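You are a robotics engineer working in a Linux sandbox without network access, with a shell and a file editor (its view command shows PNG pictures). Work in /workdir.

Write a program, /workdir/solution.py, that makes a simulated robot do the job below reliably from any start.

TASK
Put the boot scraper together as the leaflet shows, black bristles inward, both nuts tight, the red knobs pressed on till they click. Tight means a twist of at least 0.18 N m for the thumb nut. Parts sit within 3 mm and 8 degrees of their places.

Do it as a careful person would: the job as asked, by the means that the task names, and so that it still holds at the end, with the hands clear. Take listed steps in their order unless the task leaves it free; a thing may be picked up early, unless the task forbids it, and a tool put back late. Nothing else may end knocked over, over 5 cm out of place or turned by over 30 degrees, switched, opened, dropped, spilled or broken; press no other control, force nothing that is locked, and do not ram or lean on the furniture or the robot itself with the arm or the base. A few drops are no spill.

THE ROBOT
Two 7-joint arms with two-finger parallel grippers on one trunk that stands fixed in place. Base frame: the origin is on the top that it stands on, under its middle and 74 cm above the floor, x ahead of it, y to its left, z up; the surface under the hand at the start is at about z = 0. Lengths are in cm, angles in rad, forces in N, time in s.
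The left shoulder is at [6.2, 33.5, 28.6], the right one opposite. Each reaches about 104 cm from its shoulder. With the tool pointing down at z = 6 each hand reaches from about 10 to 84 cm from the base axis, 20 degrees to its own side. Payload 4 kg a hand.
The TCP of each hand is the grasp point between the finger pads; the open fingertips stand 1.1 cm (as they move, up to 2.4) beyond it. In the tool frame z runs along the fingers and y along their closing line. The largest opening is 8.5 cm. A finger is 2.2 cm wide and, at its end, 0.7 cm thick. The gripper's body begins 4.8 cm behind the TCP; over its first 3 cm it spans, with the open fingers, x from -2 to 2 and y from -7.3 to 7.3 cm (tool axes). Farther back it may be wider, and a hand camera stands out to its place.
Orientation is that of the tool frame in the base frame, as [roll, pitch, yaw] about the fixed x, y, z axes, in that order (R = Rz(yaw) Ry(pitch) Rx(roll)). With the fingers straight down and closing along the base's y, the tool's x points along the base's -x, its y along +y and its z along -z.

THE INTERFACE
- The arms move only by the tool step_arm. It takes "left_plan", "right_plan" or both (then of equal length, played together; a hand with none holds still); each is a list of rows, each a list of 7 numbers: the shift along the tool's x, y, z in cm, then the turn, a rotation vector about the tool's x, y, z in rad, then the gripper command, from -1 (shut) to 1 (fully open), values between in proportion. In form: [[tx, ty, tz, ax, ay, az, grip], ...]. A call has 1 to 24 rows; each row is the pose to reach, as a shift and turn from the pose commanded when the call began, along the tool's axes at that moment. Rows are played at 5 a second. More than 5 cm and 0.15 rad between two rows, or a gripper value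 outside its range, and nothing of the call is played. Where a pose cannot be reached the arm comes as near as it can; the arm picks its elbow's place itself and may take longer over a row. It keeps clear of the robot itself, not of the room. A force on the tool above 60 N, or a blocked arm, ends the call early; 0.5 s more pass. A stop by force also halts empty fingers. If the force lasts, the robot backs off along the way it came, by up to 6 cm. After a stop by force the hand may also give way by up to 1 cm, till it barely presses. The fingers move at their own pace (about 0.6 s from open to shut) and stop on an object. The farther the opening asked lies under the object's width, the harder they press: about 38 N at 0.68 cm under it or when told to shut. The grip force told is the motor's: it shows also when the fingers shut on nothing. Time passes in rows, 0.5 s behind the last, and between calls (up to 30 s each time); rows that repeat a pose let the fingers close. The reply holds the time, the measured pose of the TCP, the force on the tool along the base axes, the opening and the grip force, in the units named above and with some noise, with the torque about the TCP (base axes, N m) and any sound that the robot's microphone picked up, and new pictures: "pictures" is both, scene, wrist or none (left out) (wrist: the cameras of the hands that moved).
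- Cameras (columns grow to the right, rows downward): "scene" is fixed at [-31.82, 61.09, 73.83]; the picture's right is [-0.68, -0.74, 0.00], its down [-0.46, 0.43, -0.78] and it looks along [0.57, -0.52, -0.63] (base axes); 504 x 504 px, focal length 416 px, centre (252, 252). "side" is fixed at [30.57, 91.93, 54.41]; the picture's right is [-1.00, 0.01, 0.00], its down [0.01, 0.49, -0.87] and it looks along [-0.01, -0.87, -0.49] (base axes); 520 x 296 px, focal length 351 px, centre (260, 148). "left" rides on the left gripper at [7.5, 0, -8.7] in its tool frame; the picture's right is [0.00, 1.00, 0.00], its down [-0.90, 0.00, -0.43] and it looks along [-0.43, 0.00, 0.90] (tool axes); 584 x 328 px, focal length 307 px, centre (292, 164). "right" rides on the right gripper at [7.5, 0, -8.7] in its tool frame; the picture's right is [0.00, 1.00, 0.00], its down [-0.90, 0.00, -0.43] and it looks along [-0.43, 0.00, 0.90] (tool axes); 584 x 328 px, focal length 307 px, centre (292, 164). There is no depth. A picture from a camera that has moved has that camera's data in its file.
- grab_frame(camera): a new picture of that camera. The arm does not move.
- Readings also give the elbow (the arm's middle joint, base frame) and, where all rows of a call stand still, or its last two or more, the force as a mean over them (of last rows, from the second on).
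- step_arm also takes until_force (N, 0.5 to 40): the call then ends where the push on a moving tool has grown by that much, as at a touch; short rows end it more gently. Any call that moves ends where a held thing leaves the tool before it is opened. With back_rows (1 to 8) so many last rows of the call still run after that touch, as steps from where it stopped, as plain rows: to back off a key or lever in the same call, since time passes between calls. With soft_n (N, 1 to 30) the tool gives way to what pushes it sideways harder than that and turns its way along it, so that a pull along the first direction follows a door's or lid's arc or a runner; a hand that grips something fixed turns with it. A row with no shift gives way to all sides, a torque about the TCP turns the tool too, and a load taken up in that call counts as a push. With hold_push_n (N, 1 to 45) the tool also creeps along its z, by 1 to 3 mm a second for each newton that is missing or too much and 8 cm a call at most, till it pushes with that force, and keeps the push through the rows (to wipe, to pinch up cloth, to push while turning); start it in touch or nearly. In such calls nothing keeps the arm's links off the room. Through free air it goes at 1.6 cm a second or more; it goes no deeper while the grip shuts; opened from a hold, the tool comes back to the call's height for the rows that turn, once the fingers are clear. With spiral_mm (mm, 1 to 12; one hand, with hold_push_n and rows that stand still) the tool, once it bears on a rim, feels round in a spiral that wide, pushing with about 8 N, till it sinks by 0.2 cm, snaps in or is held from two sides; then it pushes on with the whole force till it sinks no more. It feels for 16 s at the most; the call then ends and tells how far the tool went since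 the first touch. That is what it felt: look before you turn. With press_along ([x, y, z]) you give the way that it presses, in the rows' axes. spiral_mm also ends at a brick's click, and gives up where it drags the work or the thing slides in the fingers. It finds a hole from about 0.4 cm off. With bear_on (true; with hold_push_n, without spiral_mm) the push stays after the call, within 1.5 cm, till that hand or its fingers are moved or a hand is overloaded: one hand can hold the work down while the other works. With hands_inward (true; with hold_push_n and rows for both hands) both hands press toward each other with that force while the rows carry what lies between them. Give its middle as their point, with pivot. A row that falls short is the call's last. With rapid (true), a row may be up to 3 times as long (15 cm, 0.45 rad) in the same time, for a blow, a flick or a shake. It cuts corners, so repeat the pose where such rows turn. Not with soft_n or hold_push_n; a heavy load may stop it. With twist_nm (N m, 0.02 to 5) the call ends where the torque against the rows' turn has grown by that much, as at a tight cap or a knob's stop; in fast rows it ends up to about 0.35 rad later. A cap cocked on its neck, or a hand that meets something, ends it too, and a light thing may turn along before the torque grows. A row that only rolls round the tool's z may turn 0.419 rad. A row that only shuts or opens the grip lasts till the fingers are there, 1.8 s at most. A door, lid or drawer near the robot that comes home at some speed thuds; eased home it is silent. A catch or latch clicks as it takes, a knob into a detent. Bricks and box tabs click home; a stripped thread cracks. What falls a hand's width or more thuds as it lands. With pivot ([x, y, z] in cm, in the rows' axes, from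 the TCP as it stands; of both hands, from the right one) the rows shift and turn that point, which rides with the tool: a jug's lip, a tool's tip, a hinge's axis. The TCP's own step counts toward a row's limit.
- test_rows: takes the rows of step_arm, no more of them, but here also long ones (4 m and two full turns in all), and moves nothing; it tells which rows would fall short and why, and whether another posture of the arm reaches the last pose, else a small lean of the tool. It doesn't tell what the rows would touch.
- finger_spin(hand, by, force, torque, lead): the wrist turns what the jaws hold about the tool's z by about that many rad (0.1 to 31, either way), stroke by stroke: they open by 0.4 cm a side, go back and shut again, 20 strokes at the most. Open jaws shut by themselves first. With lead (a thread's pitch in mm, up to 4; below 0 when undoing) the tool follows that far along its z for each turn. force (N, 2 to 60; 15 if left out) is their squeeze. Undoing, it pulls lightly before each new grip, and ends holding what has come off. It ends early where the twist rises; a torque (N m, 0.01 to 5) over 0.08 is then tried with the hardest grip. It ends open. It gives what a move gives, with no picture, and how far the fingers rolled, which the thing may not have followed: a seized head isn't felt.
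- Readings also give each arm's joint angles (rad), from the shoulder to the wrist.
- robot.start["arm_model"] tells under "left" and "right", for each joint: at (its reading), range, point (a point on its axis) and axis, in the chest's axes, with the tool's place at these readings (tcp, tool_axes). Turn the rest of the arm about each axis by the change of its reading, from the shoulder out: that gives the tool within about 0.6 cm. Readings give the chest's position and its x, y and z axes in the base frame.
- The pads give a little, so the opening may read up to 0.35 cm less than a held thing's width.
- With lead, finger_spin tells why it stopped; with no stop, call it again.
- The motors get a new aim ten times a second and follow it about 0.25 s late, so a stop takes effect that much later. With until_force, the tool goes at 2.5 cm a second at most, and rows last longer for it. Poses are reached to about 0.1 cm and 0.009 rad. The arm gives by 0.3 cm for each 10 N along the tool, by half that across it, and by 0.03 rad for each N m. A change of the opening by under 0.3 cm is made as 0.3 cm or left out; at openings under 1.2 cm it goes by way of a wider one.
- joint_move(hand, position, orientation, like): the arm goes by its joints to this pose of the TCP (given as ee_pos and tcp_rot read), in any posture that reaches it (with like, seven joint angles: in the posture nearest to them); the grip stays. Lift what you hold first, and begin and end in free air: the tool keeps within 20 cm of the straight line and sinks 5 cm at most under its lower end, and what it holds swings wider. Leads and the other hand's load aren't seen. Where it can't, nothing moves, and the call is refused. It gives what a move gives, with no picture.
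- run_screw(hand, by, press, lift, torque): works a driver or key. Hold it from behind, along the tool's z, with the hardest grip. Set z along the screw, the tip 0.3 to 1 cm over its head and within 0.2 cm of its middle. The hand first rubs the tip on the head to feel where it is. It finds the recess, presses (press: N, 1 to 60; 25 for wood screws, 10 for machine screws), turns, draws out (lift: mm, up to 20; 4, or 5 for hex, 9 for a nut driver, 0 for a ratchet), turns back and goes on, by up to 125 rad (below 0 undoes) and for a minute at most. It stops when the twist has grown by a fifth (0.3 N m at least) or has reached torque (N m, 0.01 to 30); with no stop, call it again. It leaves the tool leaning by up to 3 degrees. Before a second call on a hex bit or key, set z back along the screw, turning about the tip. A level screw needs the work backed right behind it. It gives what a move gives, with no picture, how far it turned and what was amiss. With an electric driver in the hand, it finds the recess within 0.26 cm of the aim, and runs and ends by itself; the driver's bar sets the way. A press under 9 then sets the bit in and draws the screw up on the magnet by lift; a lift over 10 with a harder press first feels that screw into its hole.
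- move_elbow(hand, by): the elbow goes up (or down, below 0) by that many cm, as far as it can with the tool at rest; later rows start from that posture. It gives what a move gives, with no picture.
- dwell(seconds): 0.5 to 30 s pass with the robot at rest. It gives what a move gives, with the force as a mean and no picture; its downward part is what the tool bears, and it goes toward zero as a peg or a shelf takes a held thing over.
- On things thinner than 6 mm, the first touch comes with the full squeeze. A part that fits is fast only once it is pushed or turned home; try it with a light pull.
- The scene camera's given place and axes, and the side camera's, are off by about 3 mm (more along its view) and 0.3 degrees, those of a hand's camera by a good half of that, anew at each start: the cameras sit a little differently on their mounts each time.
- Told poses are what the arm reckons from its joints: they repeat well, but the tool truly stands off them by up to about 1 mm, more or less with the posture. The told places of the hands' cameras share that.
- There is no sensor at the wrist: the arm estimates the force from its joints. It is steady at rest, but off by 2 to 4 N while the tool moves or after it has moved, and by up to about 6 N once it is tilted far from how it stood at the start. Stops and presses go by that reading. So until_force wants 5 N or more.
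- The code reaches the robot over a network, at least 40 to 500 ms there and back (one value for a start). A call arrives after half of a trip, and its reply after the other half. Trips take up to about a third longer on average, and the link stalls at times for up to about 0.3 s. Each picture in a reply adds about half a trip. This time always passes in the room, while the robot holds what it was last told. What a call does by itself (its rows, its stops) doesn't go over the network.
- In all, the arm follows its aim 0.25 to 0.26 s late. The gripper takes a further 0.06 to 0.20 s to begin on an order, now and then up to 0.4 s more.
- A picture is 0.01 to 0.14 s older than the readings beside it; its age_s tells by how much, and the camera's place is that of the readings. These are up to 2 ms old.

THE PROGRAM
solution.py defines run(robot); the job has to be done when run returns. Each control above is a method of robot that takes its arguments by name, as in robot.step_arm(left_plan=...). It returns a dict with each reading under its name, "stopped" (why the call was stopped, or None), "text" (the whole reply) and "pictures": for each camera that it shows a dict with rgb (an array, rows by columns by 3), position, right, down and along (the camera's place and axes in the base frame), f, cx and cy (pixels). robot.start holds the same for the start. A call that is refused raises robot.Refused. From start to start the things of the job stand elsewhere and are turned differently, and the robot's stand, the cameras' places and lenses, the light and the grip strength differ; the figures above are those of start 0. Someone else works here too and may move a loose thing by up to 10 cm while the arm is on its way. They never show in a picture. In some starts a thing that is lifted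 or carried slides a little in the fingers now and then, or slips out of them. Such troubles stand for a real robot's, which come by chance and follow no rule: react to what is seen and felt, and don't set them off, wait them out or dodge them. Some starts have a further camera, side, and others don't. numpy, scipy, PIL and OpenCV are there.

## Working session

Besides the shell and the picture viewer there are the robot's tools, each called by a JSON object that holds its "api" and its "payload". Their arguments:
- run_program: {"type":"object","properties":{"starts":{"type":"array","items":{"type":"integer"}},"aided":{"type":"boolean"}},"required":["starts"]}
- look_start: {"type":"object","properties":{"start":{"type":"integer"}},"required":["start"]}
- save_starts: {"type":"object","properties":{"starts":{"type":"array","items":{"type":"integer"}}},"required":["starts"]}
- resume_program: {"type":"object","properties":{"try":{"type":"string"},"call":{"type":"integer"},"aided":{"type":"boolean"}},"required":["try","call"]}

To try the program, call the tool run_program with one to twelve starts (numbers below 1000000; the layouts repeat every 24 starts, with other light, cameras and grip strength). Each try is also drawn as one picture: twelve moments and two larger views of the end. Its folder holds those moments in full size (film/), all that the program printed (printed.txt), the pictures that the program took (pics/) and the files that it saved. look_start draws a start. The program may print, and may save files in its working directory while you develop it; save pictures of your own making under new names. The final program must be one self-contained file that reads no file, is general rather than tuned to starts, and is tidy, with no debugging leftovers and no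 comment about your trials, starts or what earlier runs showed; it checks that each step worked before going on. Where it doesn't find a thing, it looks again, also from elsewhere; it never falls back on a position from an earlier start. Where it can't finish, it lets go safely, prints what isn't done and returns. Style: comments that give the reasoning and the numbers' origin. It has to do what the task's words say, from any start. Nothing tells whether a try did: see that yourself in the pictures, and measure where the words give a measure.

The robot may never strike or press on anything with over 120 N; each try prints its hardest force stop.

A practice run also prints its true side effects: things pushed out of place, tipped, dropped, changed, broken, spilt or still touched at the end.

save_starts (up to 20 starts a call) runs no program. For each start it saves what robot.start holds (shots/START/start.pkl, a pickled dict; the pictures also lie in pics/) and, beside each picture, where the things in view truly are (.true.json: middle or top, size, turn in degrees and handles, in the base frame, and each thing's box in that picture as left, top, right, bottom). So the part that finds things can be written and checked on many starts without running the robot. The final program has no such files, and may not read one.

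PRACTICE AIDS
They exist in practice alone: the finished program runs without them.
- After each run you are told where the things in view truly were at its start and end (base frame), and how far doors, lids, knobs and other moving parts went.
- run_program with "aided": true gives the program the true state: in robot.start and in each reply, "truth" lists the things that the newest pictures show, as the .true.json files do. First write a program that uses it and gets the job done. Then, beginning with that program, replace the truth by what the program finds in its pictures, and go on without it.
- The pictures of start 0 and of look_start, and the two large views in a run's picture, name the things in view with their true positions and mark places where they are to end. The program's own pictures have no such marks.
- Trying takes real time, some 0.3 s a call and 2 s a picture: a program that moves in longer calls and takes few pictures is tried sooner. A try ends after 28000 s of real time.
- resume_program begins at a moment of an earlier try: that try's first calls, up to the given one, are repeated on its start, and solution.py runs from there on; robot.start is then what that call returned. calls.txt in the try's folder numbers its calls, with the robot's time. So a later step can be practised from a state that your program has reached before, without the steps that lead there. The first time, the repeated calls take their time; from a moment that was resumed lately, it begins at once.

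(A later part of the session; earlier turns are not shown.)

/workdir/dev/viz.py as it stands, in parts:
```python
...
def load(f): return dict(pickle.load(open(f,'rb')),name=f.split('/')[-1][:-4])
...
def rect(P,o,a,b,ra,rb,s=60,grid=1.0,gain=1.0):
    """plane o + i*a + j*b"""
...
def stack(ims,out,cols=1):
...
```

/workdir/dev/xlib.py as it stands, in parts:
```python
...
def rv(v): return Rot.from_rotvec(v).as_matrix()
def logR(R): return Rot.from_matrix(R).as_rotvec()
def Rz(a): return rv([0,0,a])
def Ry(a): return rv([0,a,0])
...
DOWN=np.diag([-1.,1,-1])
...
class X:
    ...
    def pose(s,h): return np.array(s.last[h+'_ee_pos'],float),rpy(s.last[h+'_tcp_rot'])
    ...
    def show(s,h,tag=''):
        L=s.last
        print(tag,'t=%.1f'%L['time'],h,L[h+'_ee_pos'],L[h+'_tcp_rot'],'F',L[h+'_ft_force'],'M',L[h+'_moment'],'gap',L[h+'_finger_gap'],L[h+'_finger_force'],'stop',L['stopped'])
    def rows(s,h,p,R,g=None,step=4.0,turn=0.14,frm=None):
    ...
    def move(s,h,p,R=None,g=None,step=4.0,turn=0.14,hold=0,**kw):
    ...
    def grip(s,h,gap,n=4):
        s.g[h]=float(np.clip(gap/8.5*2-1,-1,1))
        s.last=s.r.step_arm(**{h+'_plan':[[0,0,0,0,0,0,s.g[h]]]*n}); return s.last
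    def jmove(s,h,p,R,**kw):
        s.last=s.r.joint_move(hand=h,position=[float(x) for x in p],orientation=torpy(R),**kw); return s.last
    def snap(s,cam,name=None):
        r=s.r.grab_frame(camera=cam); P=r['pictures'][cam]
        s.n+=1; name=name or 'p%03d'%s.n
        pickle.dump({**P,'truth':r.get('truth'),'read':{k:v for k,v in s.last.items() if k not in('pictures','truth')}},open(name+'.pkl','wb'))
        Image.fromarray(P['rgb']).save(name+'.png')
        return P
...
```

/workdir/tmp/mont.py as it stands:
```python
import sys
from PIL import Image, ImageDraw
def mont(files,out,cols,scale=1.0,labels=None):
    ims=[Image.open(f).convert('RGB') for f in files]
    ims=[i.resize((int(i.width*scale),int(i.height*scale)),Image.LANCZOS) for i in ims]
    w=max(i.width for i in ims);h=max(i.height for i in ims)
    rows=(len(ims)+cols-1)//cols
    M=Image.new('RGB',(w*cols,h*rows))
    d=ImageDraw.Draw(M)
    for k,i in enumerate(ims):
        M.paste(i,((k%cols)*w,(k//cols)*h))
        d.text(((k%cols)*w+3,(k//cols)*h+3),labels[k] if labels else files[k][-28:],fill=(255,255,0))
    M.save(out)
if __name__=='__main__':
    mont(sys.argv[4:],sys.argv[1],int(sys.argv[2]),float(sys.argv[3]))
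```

```bash
cd /workdir; d=runs/005_start4; head -12 $d/printed.txt | cut -c1-200; python3 tmp/mont.py tmp/b.png 3 1 $d/own_{85,65,52,42,32,26,14,03,00}.png; python3 - <<'E'
import sys; sys.path.insert(0,'/workdir/dev')
from viz import *
d='/workdir/runs/005_start4/'
ims=[]
for n in ['front_85','front_32','front_03']:
    P=load(d+n+'.pkl'); p=np.array(P['read']['left_ee_pos'])
    ims.append(rect(P,p+[0,-1.1,0],[1,0,0],[0,0,-1],(-8.5,8.5),(-15,3.5),s=36,gain=2.2))
P=load(d+'front_far.pkl'); p=np.array(P['read']['left_ee_pos']); ims.append(rect(P,p,[1,0,0],[0,0,-1],(-12,12),(-36,4),s=16,grid=2,gain=1.5))
P=load(d+'side_far.pkl'); p=np.array(P['read']['left_ee_pos']); ims.append(rect(P,p,[-1,0,0],[0,0,-1],(-12,14),(-36,4),s=16,grid=2,gain=1.5))
P=load(d+'side_near.pkl'); p=np.array(P['read']['left_ee_pos']); ims.append(rect(P,p,[-1,0,0],[0,0,-1],(-12,14),(-19,4),s=30,gain=1.8))
stack(ims,'/workdir/tmp/a.png',3)
E
```

```text
 t=3.0 left [36.07, 11.99, 34.06] [-3.14, 0.004, 1.574] F [0.4, 1.4, -0.9] M [-0.15, 0.11, -0.04] gap 8.51 0.0 stop None
 t=8.3 right [36.1, -6.88, 44.03] [3.14, 1.124, -1.578] F [-1.3, 0.8, 2.2] M [-0.17, 0.0, -0.21] gap 8.51 0.1 stop None
gap8.5 t=10.1 left [36.02, 11.95, 34.04] [-3.138, -0.002, 1.574] F [0.3, 1.2, -0.7] M [-0.15, 0.12, -0.06] gap 8.51 0.0 stop None
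gap6.5 t=12.7 left [36.02, 11.95, 34.03] [-3.138, -0.002, 1.566] F [-0.2, 1.5, -1.2] M [-0.23, 0.03, -0.12] gap 6.53 0.1 stop None
gap5.2 t=15.3 left [36.02, 11.95, 34.03] [-3.138, -0.002, 1.566] F [-0.1, 1.5, -1.2] M [-0.23, 0.03, -0.12] gap 5.25 0.0 stop None
gap4.2 t=17.8 left [36.02, 11.95, 34.02] [-3.138, -0.002, 1.566] F [-0.1, 1.5, -1.1] M [-0.23, 0.05, -0.12] gap 4.24 0.1 stop None
gap3.2 t=20.4 left [36.02, 11.95, 34.02] [-3.138, -0.002, 1.566] F [-0.1, 1.5, -1.2] M [-0.22, 0.03, -0.1] gap 3.23 0.0 stop None
gap2.6 t=23.0 left [36.02, 11.95, 34.02] [-3.138, -0.002, 1.566] F [-0.2, 1.5, -1.1] M [-0.22, 0.04, -0.11] gap 2.64 0.1 stop None
gap1.4 t=25.9 left [36.03, 11.95, 34.02] [-3.138, -0.002, 1.567] F [-0.1, 1.5, -1.1] M [-0.23, 0.04, -0.11] gap 1.44 0.1 stop None
gap0.3 t=28.7 left [36.03, 11.95, 34.01] [-3.138, -0.002, 1.567] F [-0.1, 1.5, -1.1] M [-0.23, 0.04, -0.11] gap 0.29 0.1 stop None
gap0 t=31.1 left [36.03, 11.95, 34.01] [-3.138, -0.002, 1.567] F [-0.2, 1.5, -1.1] M [-0.24, 0.03, -0.12] gap 0.0 36.1 stop None
 t=39.7 left [35.98, 12.04, 33.98] [-3.136, 0.002, -3.136] F [-0.3, 1.4, -0.3] M [-0.17, -0.18, 0.02] gap 3.2 0.1 stop None
```

View /workdir/tmp/a.png

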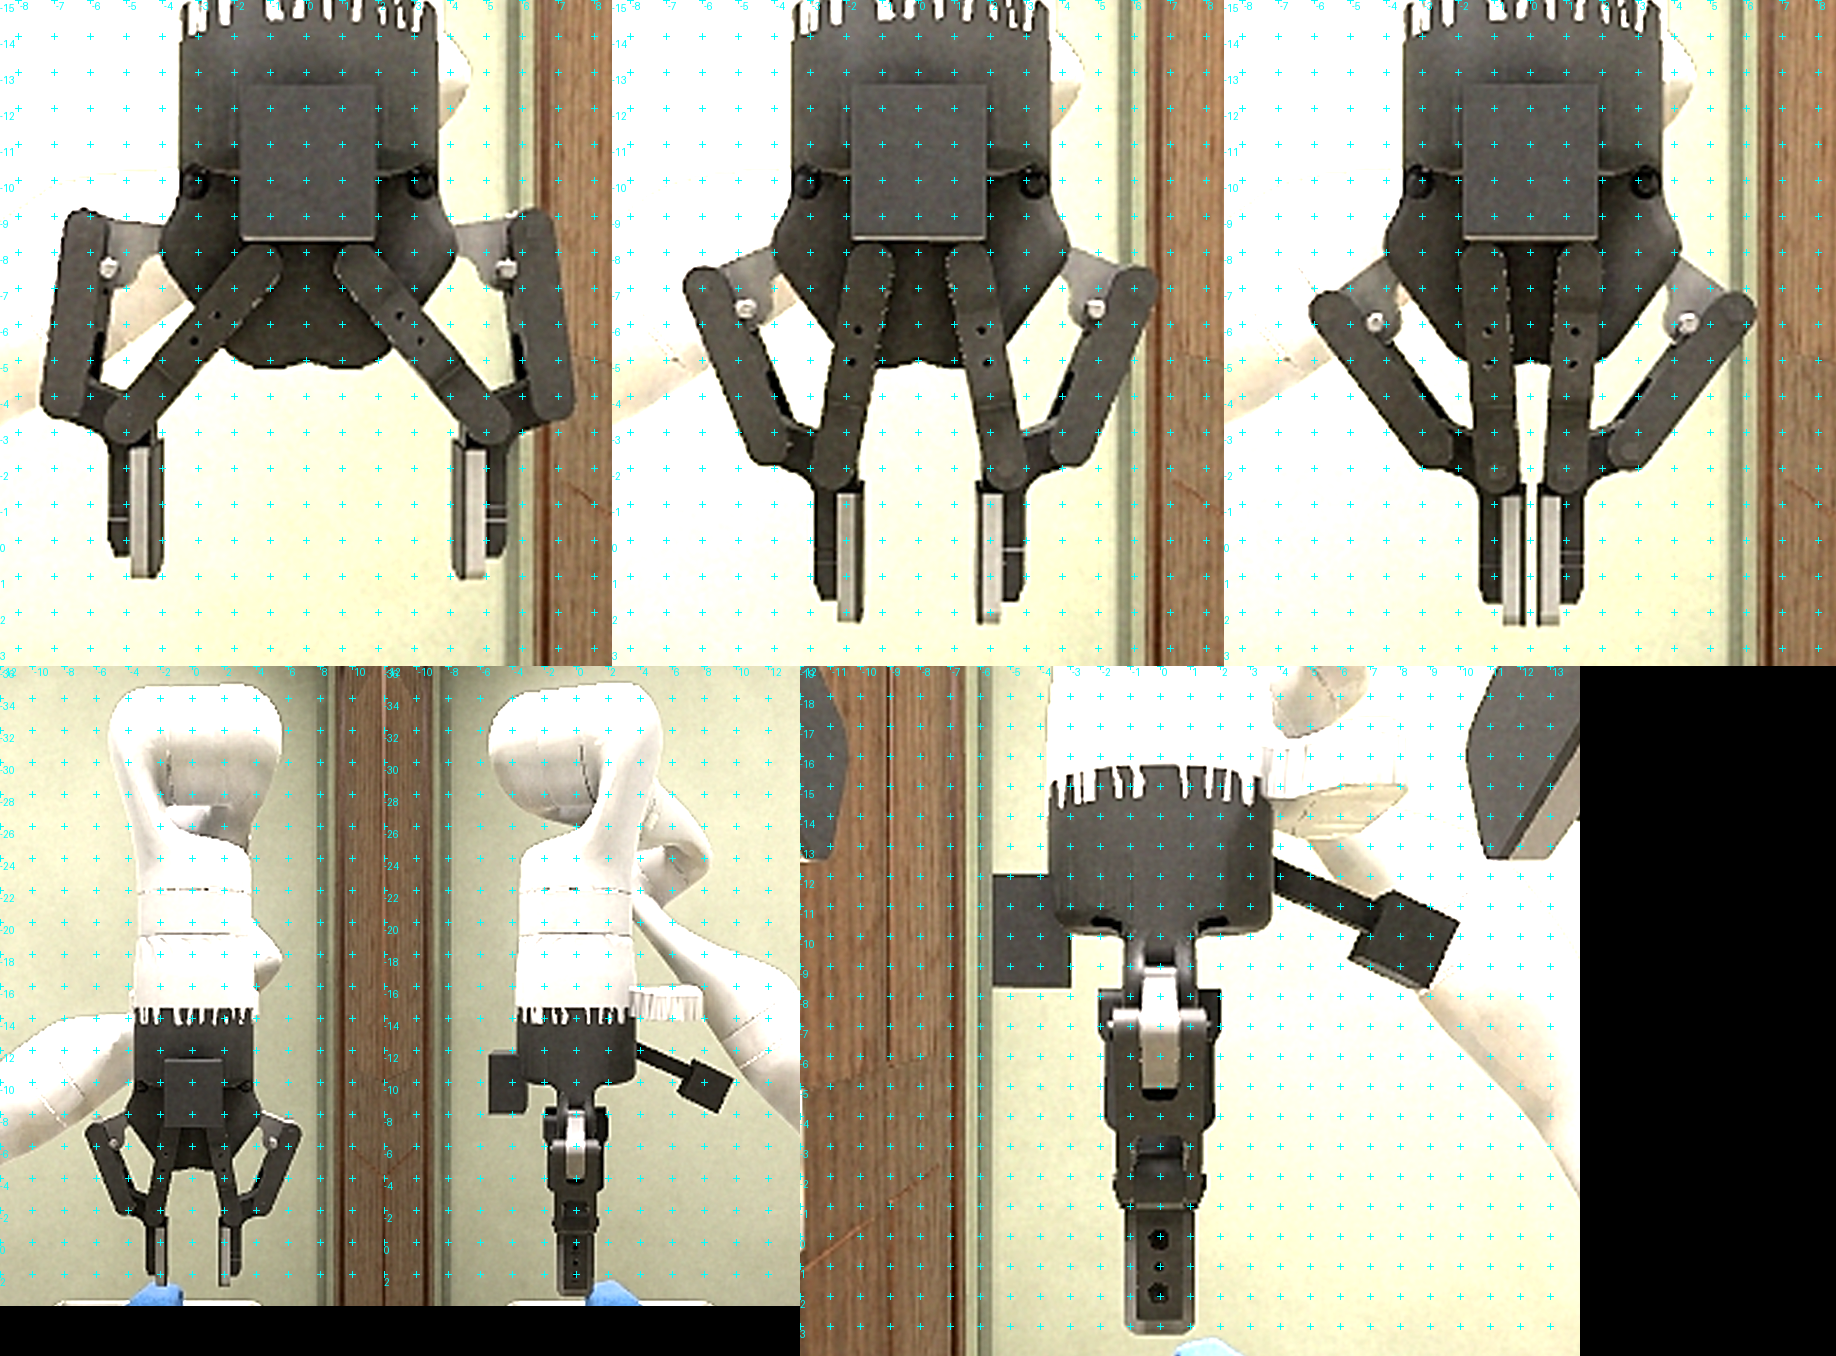

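View /workdir/tmp/b.png

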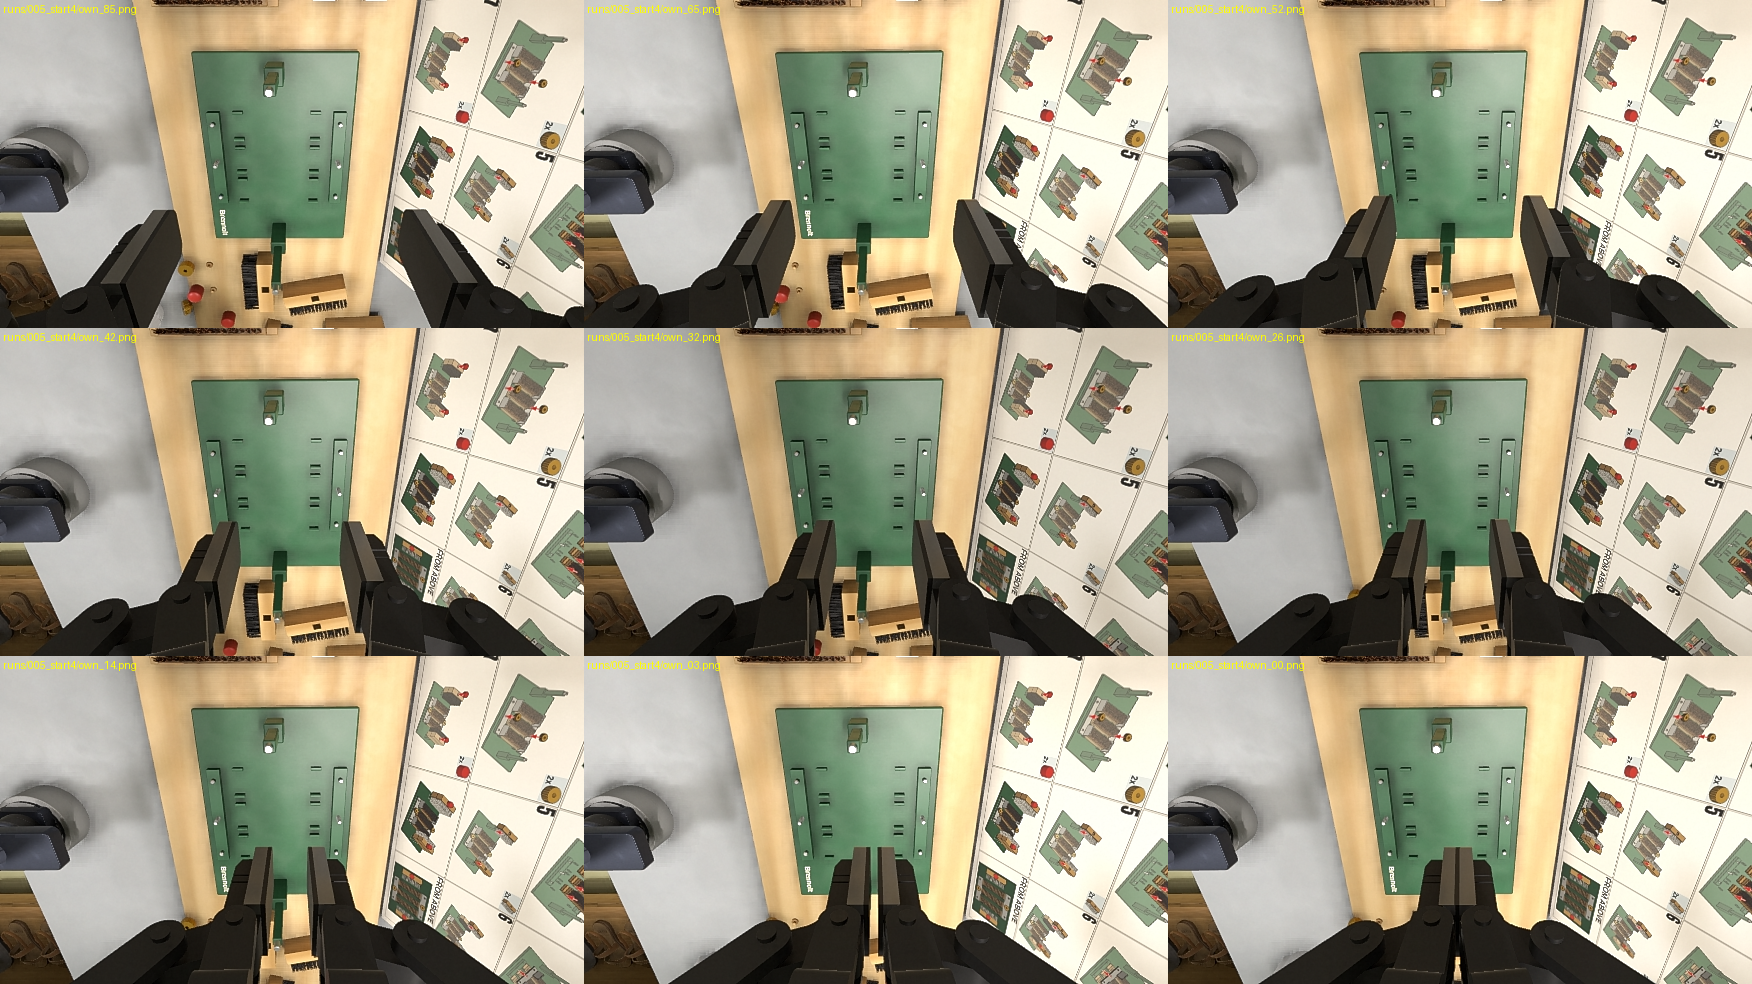

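```bash
cd /workdir
python3 - <<'E'
import pickle,numpy as np
from scipy.spatial.transform import Rotation as Rot
np.set_printoptions(precision=3,suppress=True,linewidth=200)
for s in (0,7):
  d=pickle.load(open(f'/workdir/shots/{s}/start.pkl','rb'))
  for h in('left','right'):
    m=d['arm_model'][h]; A=np.array(m['axis']);P=np.array(m['point']);tcp=np.array(m['tcp']);T=np.array(m['tool_axes']).T
    for i in range(7):
        R=Rot.from_rotvec(-A[i]*m['at'][i]).as_matrix()
        A[i+1:]=A[i+1:]@R.T; P[i+1:]=(P[i+1:]-P[i])@R.T+P[i]; tcp=R@(tcp-P[i])+P[i]; T=R@T
    print(h); print(np.c_[A,P]); print(tcp,T.ravel())
E
python3 tmp/mont.py tmp/a.png 3 1.2 shots/{1,4,11,19,21,7}/pics/000_side.png
```

```text
left
[[  0.      0.     -1.      6.     33.    -12.83 ]
 [  0.      1.      0.      6.003  33.535   0.   ]
 [ -0.      0.      1.      6.     34.179  21.039]
 [  0.      1.     -0.      6.     33.54   42.076]
 [ -0.      0.      1.      5.999  32.899  62.912]
 [  0.      1.     -0.      5.989  32.884  73.507]
 [ -0.      0.      1.      5.985  32.871  90.257]]
[  5.983  32.871 104.457] [-1. -0. -0.  0. -1.  0. -0. -0.  1.]
right
[[  0.      0.      1.      6.    -33.    -12.83 ]
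 [ -0.      1.      0.      6.002 -33.542  -0.   ]
 [  0.     -0.     -1.      5.994 -34.176  21.038]
 [ -0.      1.      0.      5.991 -33.546  42.075]
 [  0.     -0.     -1.      5.987 -32.902  62.92 ]
 [ -0.      1.     -0.      5.992 -32.881  73.515]
 [ -0.     -0.     -1.      5.991 -32.863  90.255]]
[  5.988 -32.86  104.465] [-1.  0.  0. -0. -1.  0.  0.  0.  1.]
left
[[  0.      0.     -1.      6.     33.    -12.83 ]
 [  0.      1.      0.      5.994  33.537   0.   ]
 [ -0.      0.      1.      5.998  34.175  21.05 ]
 [  0.      1.     -0.      5.993  33.539  42.083]
 [  0.      0.      1.      5.992  32.902  62.924]
 [  0.      1.      0.      5.998  32.883  73.52 ]
 [ -0.     -0.      1.      6.002  32.864  90.26 ]]
[  6.011  32.87  104.47 ] [-1. -0. -0.  0. -1. -0. -0. -0.  1.]
right
[[  0.      0.      1.      6.    -33.    -12.83 ]
 [  0.      1.      0.      5.996 -33.538   0.   ]
 [ -0.     -0.     -1.      6.001 -34.178  21.042]
 [  0.      1.      0.      6.003 -33.539  42.082]
 [ -0.      0.     -1.      6.012 -32.904  62.923]
 [  0.      1.      0.      6.005 -32.885  73.511]
 [ -0.      0.     -1.      6.006 -32.875  90.261]]
[  6.009 -32.87  104.461] [-1.  0.  0. -0. -1. -0.  0. -0.  1.]
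```

View /workdir/tmp/a.png

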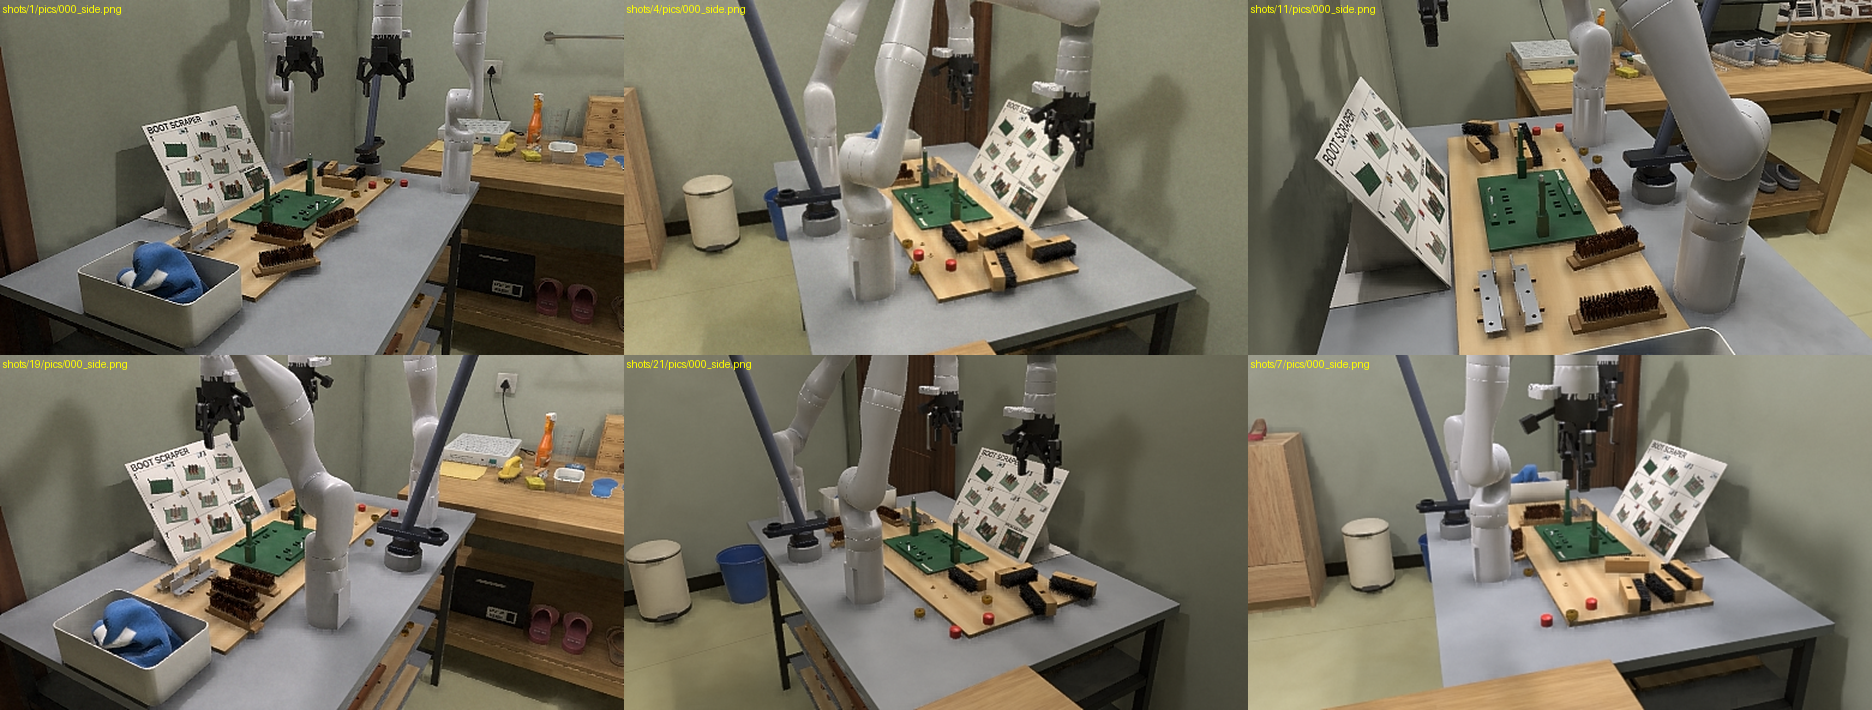

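```bash
cd /workdir; cat >> dev/xlib.py <<'E'
SG={'left':np.array([-1,1,1,1,1,1,1]),'right':np.array([1,1,-1,1,-1,1,-1])}
SH={'left':np.array([6,33,28.58]),'right':np.array([6,-33,28.58])}
LIM=np.array([3.054,2.199,3.054,2.53,3.054,2.042,3.054])
def zyz(M):
    b=np.arccos(np.clip(M[2,2],-1,1)); a=np.arctan2(M[1,2],M[0,2]); c=np.arctan2(M[2,1],-M[2,0])
    w=lambda t:(t+np.pi)%(2*np.pi)-np.pi
    return [(a,b,c),(w(a+np.pi),-b,w(c+np.pi))]
def ik(h,p,R):
    L1,L2,L3=42.08,31.43,30.95
    v=np.array(p)-R[:,2]*L3-SH[h]; d=np.linalg.norm(v); u=v/d
    c=(d*d+L1*L1-L2*L2)/(2*d*L1)
    if abs(c)>1: return None
    up=np.array([0,0,1.])-u*u[2]; up/=np.linalg.norm(up); best=None
    for psi in np.arange(-1,1.01,0.1):
        z=u*c+np.sqrt(1-c*c)*(rv(u*psi)@up); f=(v-z*L1)/L2; y=np.cross(z,f); q4=np.arcsin(min(1,np.linalg.norm(y))); q4=np.arccos(z@f); y/=np.linalg.norm(y)
        A=np.stack([np.cross(y,z),y,z],1)
        for a in zyz(A):
            for b in zyz((A@Ry(q4)).T@R@np.diag([-1,-1,1])):
                q=np.array([*a,q4,*b])*SG[h]
                cost=psi**2+np.sum(np.maximum(0,np.abs(q)-LIM+0.6)[[0,1,2,4,5,6]]**2)*4+0.3*abs(q[2])+0.3*abs(q[4])
                if np.all(np.abs(q)<LIM) and(best is None or cost<best[0]): best=(cost,q)
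    return best and best[1]
def tip(g): return 1.08+.95*(np.sqrt(5.715**2-(g/2-.49)**2)-4.3)
def T(yaw,pitch=0): return Rz(yaw*D)@Ry(pitch*D)@DOWN
def goto(x,h,p,R,z=28):
    p0,_=x.pose(h)
    if p0[2]<z-1: x.move(h,[p0[0],p0[1],z])
    q=ik(h,[p[0],p[1],z],R); print('ik',q)
    x.jmove(h,[p[0],p[1],z],R,like=[float(a) for a in q]); print(' got',x.last[h+'_joint angles'],x.last['stopped'],x.last['time'])
    x.move(h,p,R)
def fine(x,h,p,R,n=2):
    for i in range(n):
        x.move(h,p,R,hold=1); a,b=x.pose(h); print('  fine err',a-p,logR(b@R.T))
def down(x,h,d,f=6,step=0.3,**kw):
    p,R=x.pose(h); x.move(h,p-[0,0,d],R,step=step,until_force=f,**kw); x.show(h,' down')
def extra(x):
    print('   TEXT',[l for l in x.last['text'].split('\n') if not l.startswith(('left_','right_','chest','time'))])
def things(x,name):
    print('   truth',[(t['centre'],t['yaw'],t['tilt']) for t in x.last.get('truth',[]) if t['name']==name])
E
cat > dev/e4.py <<'E'
def run(robot):
    x=X(robot); B=np.array([34,1,0.])
    x.move('left',[44,11,40]); goto(x,'left',[25,60,45],T(120),45)
    h='right'
    # sole brushes, long axis along x, camera outward
    for i,(src,dy,err) in enumerate([((27,22),0,(0,0)),((27,29),-5,(0.15,0.15)),((27,36),5,(0,0.0))]):
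        R=T(180); off=-3.2 if i==2 else 3.2
        x.grip(h,5.0)
        p=np.array([src[0]+off,src[1],1.2+0.6+tip(3.2)])
        goto(x,h,p+[0,0,6],R); x.snap(h,'sole%d_pre'%i); fine(x,h,p,R,1); x.grip(h,0,5); x.show(h,'grasp'); extra(x)
        x.move(h,p+[0,0,17],R); x.show(h,'lifted')
        q=B+[off+err[0],dy+err[1],2.4+0.6+tip(3.2)]
        x.move(h,[q[0],q[1],p[2]+17],R); x.move(h,q+[0,0,1.6],R); fine(x,h,q+[0,0,1.5],R); x.snap(h,'sole%d_over'%i)
        down(x,h,2.0); extra(x); print('   above seat',x.pose(h)[0]-q)
        x.grip(h,3.8,3); x.move(h,x.pose(h)[0]+[0,0,12]); x.snap(h,'sole%d_done'%i)
        x.last=robot.step_arm(right_plan=[[0,0,0,0,0,0,x.g[h]]],pictures='wrist'); things(x,'sole brush')
E
cat dev/xlib.py dev/e4.py > solution.py
```

```text
(no output)
```

{"api": "run_program", "payload": {"starts": [4], "aided": true}}

```text
start 4: the program crashed; ended at 65 s after 42 calls; force stops 0; side effects: none; picture: runs/006_start4/film.png
truly, at the start (base frame, cm): sole brush middle [27.0, 22.0, 3.4], turned -90.0 degrees; sole brush middle [27.0, 29.0, 3.4], turned -90.0 degrees; sole brush middle [27.0, 36.0, 3.4], turned -90.0 degrees; clamp bar middle [39.9, 28.0, 3.5], turned -90.0 degrees; clamp bar middle [45.5, 28.0, 3.5], turned 90.0 degrees; side brush middle [30.2, -22.5, 2.9], turned -180.0 degrees; side brush middle [32.4, -39.7, 2.9], turned -15.0 degrees; side brush middle [40.3, -25.9, 2.9], turned -77.0 degrees; side brush middle [48.1, -36.0, 2.9], turned -87.0 degrees; thumb nut middle [17.7, -20.0, 2.0], turned -113.0 degrees; red knob middle [23.8, -33.0, 2.3], turned 17.0 degrees; thumb nut middle [16.0, -30.6, 1.3], turned -3.0 degrees; red knob middle [18.5, -26.1, 2.3], turned 91.0 degrees; boot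 scraper leaflet middle [61.3, 1.0, 13.3], turned -90.0 degrees; boot scraper base middle [34.0, 1.0, 8.3], turned -90.0 degrees; boot scraper board middle [34.0, 1.0, 1.0], turned -90.0 degrees
truly, at the end (base frame, cm): sole brush middle [34.0, 1.1, 4.6], turned -90.0 degrees; sole brush middle [34.0, -3.9, 4.6], turned -90.0 degrees; sole brush middle [27.0, 36.0, 3.4], turned -90.0 degrees; clamp bar middle [39.9, 28.0, 3.5], turned -90.0 degrees; clamp bar middle [45.5, 28.0, 3.5], turned 90.0 degrees; side brush middle [30.2, -22.5, 2.9], turned -180.0 degrees; side brush middle [32.4, -39.7, 2.9], turned -15.0 degrees; side brush middle [40.3, -25.9, 2.9], turned -77.0 degrees; side brush middle [48.1, -36.0, 2.9], turned -87.0 degrees; thumb nut middle [17.7, -20.0, 2.0], turned -113.0 degrees; red knob middle [23.8, -33.0, 2.3], turned 17.0 degrees; thumb nut middle [16.0, -30.6, 1.3], turned -3.0 degrees; red knob middle [18.5, -26.1, 2.3], turned 91.0 degrees; boot scraper base middle [34.0, 1.0, 8.3], turned -90.0 degrees; boot scraper board middle [34.0, 1.0, 1.0], turned -90.0 degrees; boot scraper leaflet middle [61.3, 1.0, 13.3], turned -90.0 degrees
ce on the tool changed by as much as was asked; the commanded pose now lies on the row's line, as far along as the tool got
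   TEXT ["right joints allow a turn about the tool's z of: [3.142, -4.887]", "stopped in row 7 (right hand): the force on the tool changed by as much as was asked; the commanded pose now lies on the row's line, as far along as the tool got"]
   above seat [0.02  0.04  0.019]
   truth [([34.0, 1.0, 4.6], -90.0, 0), ([27.0, 29.0, 3.4], -90.0, 0), ([27.0, 36.0, 3.4], -90.0, 0)]
ik [ 1.199  1.058 -0.     0.198  0.     1.885 -1.199]
 got [1.197, 1.051, 0.017, 0.213, -0.017, 1.876, -1.196] None 40.1
  fine err [ 0.09   0.07  -0.031] [-0.006 -0.005  0.007]
grasp t=45.5 right [30.28, 29.09, 4.13] [3.136, -0.005, 0.007] F [0.5, 1.1, 1.7] M [0.0, 0.14, 0.12] gap 3.2 46.2 stop None
   TEXT ["right joints allow a turn about the tool's z of: [2.094, -4.712]"]
lifted t=47.2 right [30.17, 28.85, 21.12] [-3.14, 0.002, -0.002] F [-0.9, 0.8, -0.5] M [-0.09, -0.11, 0.01] gap 3.2 45.4 stop None
  fine err [ 0.01   0.01  -0.041] [-0.001 -0.004 -0.   ]
  fine err [ 0.     0.01  -0.041] [-0.001  0.005 -0.002]
 down t=57.0 right [37.26, -3.94, 5.35] [3.138, 0.003, 0.002] F [-0.9, -2.4, 2.6] M [-0.07, 0.0, 0.13] gap 3.2 45.9 stop stopped in row 7 (right hand): the force on the tool changed by as much as was asked; the commanded pose now lies on the row's line, as far along as the tool got
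   TEXT ["right joints allow a turn about the tool's z of: [3.316, -4.887]", "stopped in row 7 (right hand): the force on the tool changed by as much as was asked; the commanded pose now lies on the row's line, as far along as the tool got"]
   above seat [-0.09  -0.09   0.029]
   truth [([34.0, 1.1, 4.6], -90.0, 0), ([34.0, -3.9, 4.6], -90.0, 0), ([27.0, 36.0, 3.4], -90.0, 0)]
ik None
Traceback (most recent call last):
  File "solution.py", line 103, in run
    goto(x,h,p+[0,0,6],R); x.snap(h,'sole%d_pre'%i); fine(x,h,p,R,1); x.grip(h,0,5); x.show(h,'grasp'); extra(x)
    ~~~~^^^^^^^^^^^^^^^^^
  File "solution.py", line 83, in goto
    x.jmove(h,[p[0],p[1],z],R,like=[float(a) for a in q]); print(' got',x.last[h+'_joint angles'],x.last['stopped'],x.last['time'])
                                                      ^
TypeError: 'NoneType' object is not iterable
```

```bash
cd /workdir; d=runs/006_start4; head -14 $d/printed.txt | cut -c1-220;  python3 tmp/mont.py tmp/a.png 3 1 $d/sole{0,1}_{pre,over,done}.png
```

```text
ik [-0.958  0.049 -0.     1.352  0.     1.742  2.005]
 got [-0.899, 0.044, 0.07, 1.356, -0.005, 1.738, 2.014] None 5.8
ik [ 1.156  0.749  0.     0.835 -0.     1.557 -1.156]
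 got [1.159, 0.749, 0.007, 0.836, -0.002, 1.555, -1.157] None 14.3
  fine err [ 0.04  -0.02   0.019] [-0.004 -0.002 -0.004]
grasp t=19.6 right [30.23, 21.97, 4.13] [3.138, -0.002, -0.004] F [-0.1, 0.1, 0.5] M [0.08, 0.02, -0.03] gap 3.2 45.9 stop None
   TEXT ["right joints allow a turn about the tool's z of: [2.443, -4.887]"]
lifted t=21.2 right [30.14, 22.0, 21.2] [3.138, -0.004, -0.004] F [-0.2, 0.7, -0.4] M [0.08, 0.08, 0.0] gap 3.2 45.5 stop None
  fine err [-0.06   0.05   0.079] [-0.007  0.003 -0.002]
  fine err [-0.01  -0.04  -0.061] [ 0.002  0.004 -0.001]
 down t=28.9 right [37.22, 1.04, 5.34] [-3.14, 0.002, -0.001] F [-0.2, 1.4, 1.7] M [-0.11, -0.08, 0.02] gap 3.2 46.4 stop stopped in row 7 (right hand): the force on the tool changed by as much as was asked; the commande
   TEXT ["right joints allow a turn about the tool's z of: [3.142, -4.887]", "stopped in row 7 (right hand): the force on the tool changed by as much as was asked; the commanded pose now lies on the row's line, as far al
   above seat [0.02  0.04  0.019]
   truth [([34.0, 1.0, 4.6], -90.0, 0), ([27.0, 29.0, 3.4], -90.0, 0), ([27.0, 36.0, 3.4], -90.0, 0)]
```

View /workdir/tmp/a.png

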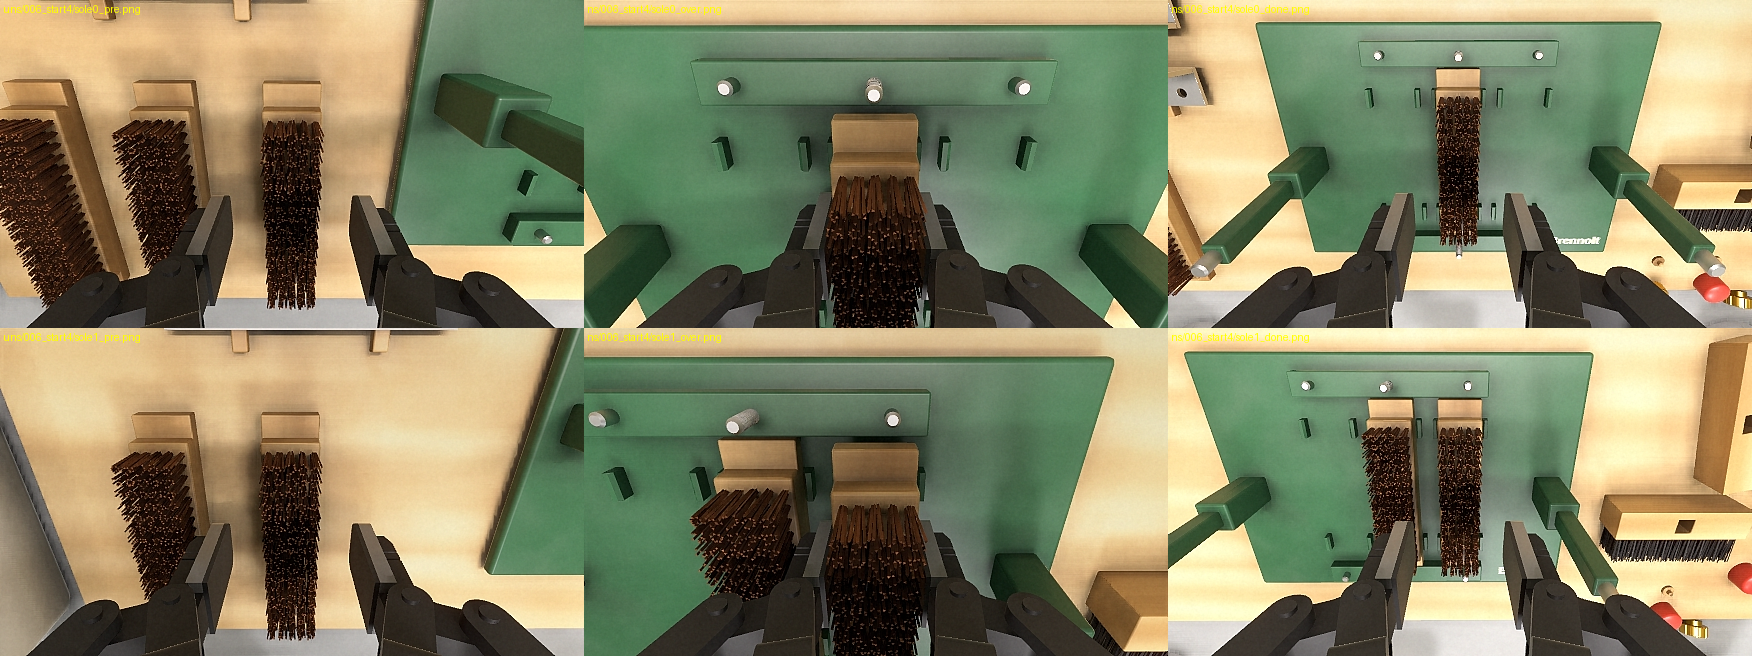

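```bash
cd /workdir; tail -3 runs/006_start4/calls.txt; cat > dev/e5.py <<'E'
def run(robot):
    x=X(robot); B=np.array([34,1,0.])
    goto(x,'right',[30,-55,40],T(150),40)
    h='left'
    R=T(180,20); x.grip(h,5.0)
    def at(tp,R,g): return np.array(tp,float)-R[:,2]*tip(g)
    p=at([27+3.2,36,1.2+0.8],R,3.2)
    goto(x,h,p+[0,0,6],R); fine(x,h,p,R,1); x.grip(h,0,5); x.show(h,'grasp')
    x.move(h,p+[0,0,17],R)
    q=at(B+[3.2+0.3,5,2.4+0.8],R,3.2)
    x.move(h,[q[0],q[1],p[2]+17],R); x.move(h,q+[0,0,1.6],R); fine(x,h,q+[0,0,1.5],R); x.snap(h,'sole_over')
    down(x,h,2.0); print('   above seat',x.pose(h)[0]-q)
    x.last=robot.step_arm(left_plan=[[0,0,0,0,0,0,x.g[h]]]*3,hold_push_n=12,spiral_mm=5,press_along=list(R.T@[0,0,-1.])); extra(x); x.show(h); print('   above seat',x.pose(h)[0]-q)
    x.grip(h,3.8,3); x.move(h,x.pose(h)[0]+[0,0,16])
    x.last=robot.step_arm(left_plan=[[0,0,0,0,0,0,x.g[h]]],pictures='wrist'); things(x,'sole brush')
    # far bar (45.5,28): holes on the +x side, tab at x=44.2; grasp across the tab's width, camera on the hole side
    R=T(180); x.grip(h,5.6)
    p=at([44.2+0.7,28-4.9,2.0+0.7],R,4.2)
    goto(x,h,p+[0,0,6],R,24); fine(x,h,p,R,1); x.grip(h,0,5); x.show(h,'grasp bar'); x.snap(h,'bar0_grasp')
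    x.move(h,p+[0,0,16],R); x.snap(h,'bar0_lift')
    q=p+(B+[8.4-0.45,0,3.4])-[45.5,28,2.0]
    x.move(h,[q[0],q[1],p[2]+16],R); x.move(h,q+[0,0,2.4],R); fine(x,h,q+[0,0,2.3],R); x.snap(h,'bar0_over')
    down(x,h,2.8); print('   above seat',x.pose(h)[0]-q); x.snap(h,'bar0_touch')
    x.last=robot.step_arm(left_plan=[[0,0,0,0,0,0,x.g[h]]]*3,hold_push_n=12,spiral_mm=4); extra(x); x.show(h); print('   above seat',x.pose(h)[0]-q); x.snap(h,'bar0_spiral')
    x.grip(h,4.8,3); x.move(h,x.pose(h)[0]+[0,0,16]); x.snap(h,'bar0_done')
    x.last=robot.step_arm(left_plan=[[0,0,0,0,0,0,x.g[h]]],pictures='wrist'); things(x,'clamp bar')
    # near bar (39.95,28): tab at x=41.25; grasp by the faces
    R=T(90); x.grip(h,1.6)
    p=at([41.25,28-4.0,2.0+1.2],R,0.3)
    goto(x,h,p+[0,0,6],R,24); fine(x,h,p,R,1); x.grip(h,0,5); x.show(h,'grasp bar'); x.snap(h,'bar1_grasp')
    x.move(h,p+[0,0,16],R); x.snap(h,'bar1_lift')
    q=p+(B+[-8.4+0.45,0,3.4])-[39.95,28,2.0]
    x.move(h,[q[0],q[1],p[2]+16],R); x.move(h,q+[0,0,2.4],R); fine(x,h,q+[0,0,2.3],R); x.snap(h,'bar1_over')
    down(x,h,2.8); print('   above seat',x.pose(h)[0]-q); x.snap(h,'bar1_touch')
    x.last=robot.step_arm(left_plan=[[0,0,0,0,0,0,x.g[h]]]*3,hold_push_n=12,spiral_mm=4); extra(x); x.show(h); print('   above seat',x.pose(h)[0]-q); x.snap(h,'bar1_spiral')
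    x.grip(h,1.0,3); x.move(h,x.pose(h)[0]+[0,0,16]); x.snap(h,'bar1_done')
    x.last=robot.step_arm(left_plan=[[0,0,0,0,0,0,x.g[h]]],pictures='wrist'); things(x,'clamp bar')
E
sed -i "s/'stop',L\['stopped'\])/'stop',(L['stopped'] or '')[:60])/; s/if not l.startswith(('left_','right_','chest','time'))/if not l.startswith(('left_','right_','chest','time')) and 'joints allow' not in l/" dev/xlib.py
cat dev/xlib.py dev/e5.py > solution.py
```

```text
40 61.8 s step_arm
41 63.5 s step_arm
42 64.8 s step_arm
```

{"api": "resume_program", "payload": {"try": "006_start4", "call": 41, "aided": true}}

```text
start 4: the program ran to its end; ended at 195 s after 63 calls; force stops 0; side effects: none; picture: runs/007_start4/film.png
truly, at the start (base frame, cm): sole brush middle [27.0, 22.0, 3.4], turned -90.0 degrees; sole brush middle [27.0, 29.0, 3.4], turned -90.0 degrees; sole brush middle [27.0, 36.0, 3.4], turned -90.0 degrees; clamp bar middle [39.9, 28.0, 3.5], turned -90.0 degrees; clamp bar middle [45.5, 28.0, 3.5], turned 90.0 degrees; side brush middle [30.2, -22.5, 2.9], turned -180.0 degrees; side brush middle [32.4, -39.7, 2.9], turned -15.0 degrees; side brush middle [40.3, -25.9, 2.9], turned -77.0 degrees; side brush middle [48.1, -36.0, 2.9], turned -87.0 degrees; thumb nut middle [17.7, -20.0, 2.0], turned -113.0 degrees; red knob middle [23.8, -33.0, 2.3], turned 17.0 degrees; thumb nut middle [16.0, -30.6, 1.3], turned -3.0 degrees; red knob middle [18.5, -26.1, 2.3], turned 91.0 degrees; boot scraper leaflet middle [61.3, 1.0, 13.3], turned -90.0 degrees; boot scraper base middle [34.0, 1.0, 8.3], turned -90.0 degrees; boot scraper board middle [34.0, 1.0, 1.0], turned -90.0 degrees
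truly, at the end (base frame, cm): sole brush middle [34.1, 1.0, 4.6], turned -90.0 degrees; sole brush middle [34.1, -4.0, 4.6], turned -90.0 degrees; sole brush middle [27.0, 36.0, 3.4], turned -90.0 degrees; clamp bar middle [26.1, 1.0, 4.9], turned -91.0 degrees; clamp bar middle [41.9, 1.0, 4.9], turned 90.0 degrees; side brush middle [30.2, -22.5, 2.9], turned -180.0 degrees; side brush middle [32.4, -39.7, 2.9], turned -15.0 degrees; side brush middle [40.3, -25.9, 2.9], turned -77.0 degrees; side brush middle [48.1, -36.0, 2.9], turned -87.0 degrees; thumb nut middle [17.7, -20.0, 2.0], turned -113.0 degrees; red knob middle [23.8, -33.0, 2.3], turned 17.0 degrees; thumb nut middle [16.1, -30.7, 1.3], turned -9.0 degrees; red knob middle [18.5, -26.1, 2.3], turned 91.0 degrees; boot scraper base middle [34.0, 1.0, 8.3], turned -90.0 degrees; boot scraper board middle [34.0, 1.0, 1.0], turned -90.0 degrees; boot scraper leaflet middle [61.3, 1.0, 13.3], turned -90.0 degrees
stopped in row 7 (left hand): the force on the tool changed 
   above seat [-0.016 -0.04  -0.391]
   TEXT ['the left tool went since the first touch: [0.31, -0.21, 0.0]']
 t=110.2 left [36.98, 5.77, 4.98] [-3.138, -0.352, -0.002] F [-2.1, 2.6, 9.9] M [0.0, 0.13, -0.01] gap 0.0 36.2 stop 
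   above seat [ 0.274 -0.23  -0.401]
   truth [([34.0, 0.8, 4.9], -90.0, 15), ([34.0, -3.9, 4.6], -90.0, 0), ([27.0, 36.0, 3.4], -90.0, 0)]
ik [ 0.249  0.289 -0.     1.743  0.     1.11  -0.249]
 got [0.234, 0.291, -0.016, 1.74, 0.003, 1.112, -0.25] None 122.0
  fine err [-0.03   0.02   0.016] [-0.001 -0.003  0.002]
grasp bar t=126.7 left [44.87, 23.12, 4.94] [3.141, -0.003, 0.0] F [0.9, 3.6, 0.1] M [-0.47, 0.02, -0.13] gap 4.19 45.7 stop 
  fine err [ 0.04  -0.08  -0.094] [ 0.     0.003 -0.   ]
  fine err [-0.05   0.03   0.056] [-0.002  0.003  0.   ]
 down t=138.7 left [41.33, -3.87, 7.02] [-3.134, -0.003, 0.003] F [-1.0, 2.1, -1.6] M [-0.35, -0.18, -0.15] gap 4.19 45.1 stop stopped in row 9 (left hand): the force on the tool changed 
   above seat [-0.02   0.03   0.716]
   TEXT ['the left tool went since the first touch: [-0.12, -0.02, -0.71]', 'stopped in row 3 (left hand): it sank and bears again, or is held from two sides; the commanded pose is now the measured one']
 t=143.5 left [41.21, -3.88, 6.29] [3.138, -0.014, 0.0] F [-0.6, 2.5, 0.7] M [-0.23, -0.21, -0.06] gap 4.19 45.5 stop stopped in row 3 (left hand): it sank and bears again, or is
   above seat [-0.14   0.02  -0.014]
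   truth [([39.9, 28.0, 3.5], -90.0, 0), ([41.9, 0.9, 4.9], 90.0, 2)]
ik [ 0.25   0.207 -0.     1.854  0.     1.08   1.321]
 got [0.208, 0.209, -0.042, 1.85, 0.005, 1.084, 1.318] None 157.8
  fine err [ 0.06   0.03  -0.005] [ 0.005 -0.004  0.004]
grasp bar t=162.4 left [41.3, 24.05, 5.62] [-3.138, 0.005, -1.567] F [0.4, 2.9, 0.1] M [-0.39, -0.02, -0.01] gap 0.4 41.8 stop 
  fine err [ 0.12  -0.08   0.035] [ 0.     0.    -0.002]
  fine err [-0.13   0.07  -0.015] [0.005 0.001 0.004]
 down t=172.4 left [27.25, -3.01, 8.62] [3.141, 0.003, -1.567] F [-1.5, 2.9, 1.4] M [-0.29, -0.23, -0.02] gap 0.4 42.5 stop stopped in row 5 (left hand): the force on the tool changed 
   above seat [-0.1   -0.01   1.605]
   TEXT ['the left tool went since the first touch: [-0.13, 0.12, -0.04]']
 t=189.7 left [27.12, -2.9, 8.58] [-3.136, 0.002, -1.587] F [0.3, 2.7, 10.5] M [-0.28, -0.26, -0.03] gap 0.4 42.5 stop 
   above seat [-0.23   0.1    1.565]
   truth [([26.1, 1.0, 4.9], -91.0, 2), ([41.9, 1.0, 4.9], 90.0, 2)]
```

```bash
cd /workdir; d=runs/007_start4; head -9 $d/printed.txt | cut -c1-220;  python3 tmp/mont.py tmp/a.png 3 1 $d/sole_over.png $d/bar0_{grasp,over,touch,done}.png $d/bar1_{grasp,over,touch,done}.png
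```

```text
ik [-0.742  0.027  0.     1.534 -0.     1.581  0.218]
 got [-0.56, 0.023, 0.195, 1.541, -0.009, 1.578, 0.234] None 69.9
ik [-0.23  -0.405  0.     2.305 -0.099  0.903  0.278]
 got [-0.248, -0.407, -0.01, 2.306, -0.103, 0.904, 0.286] None 78.5
  fine err [ 0.054 -0.03  15.289] [ 0.001  0.005 -0.003]
grasp t=83.4 left [29.47, 35.97, 19.47] [-3.141, -0.344, -0.003] F [-0.4, 0.5, 1.8] M [-0.16, 0.0, -0.01] gap 0.0 36.0 stop 
  fine err [ 0.064  0.03  -0.011] [-0.003  0.002 -0.001]
  fine err [-0.086  0.01  -0.031] [ 0.003 -0.003 -0.002]
 down t=93.0 left [36.69, 5.96, 4.99] [-3.138, -0.352, -0.003] F [-1.9, 1.3, 2.9] M [-0.19, -0.06, -0.1] gap 0.0 36.2 stop stopped in row 7 (left hand): the force on the tool changed 
```

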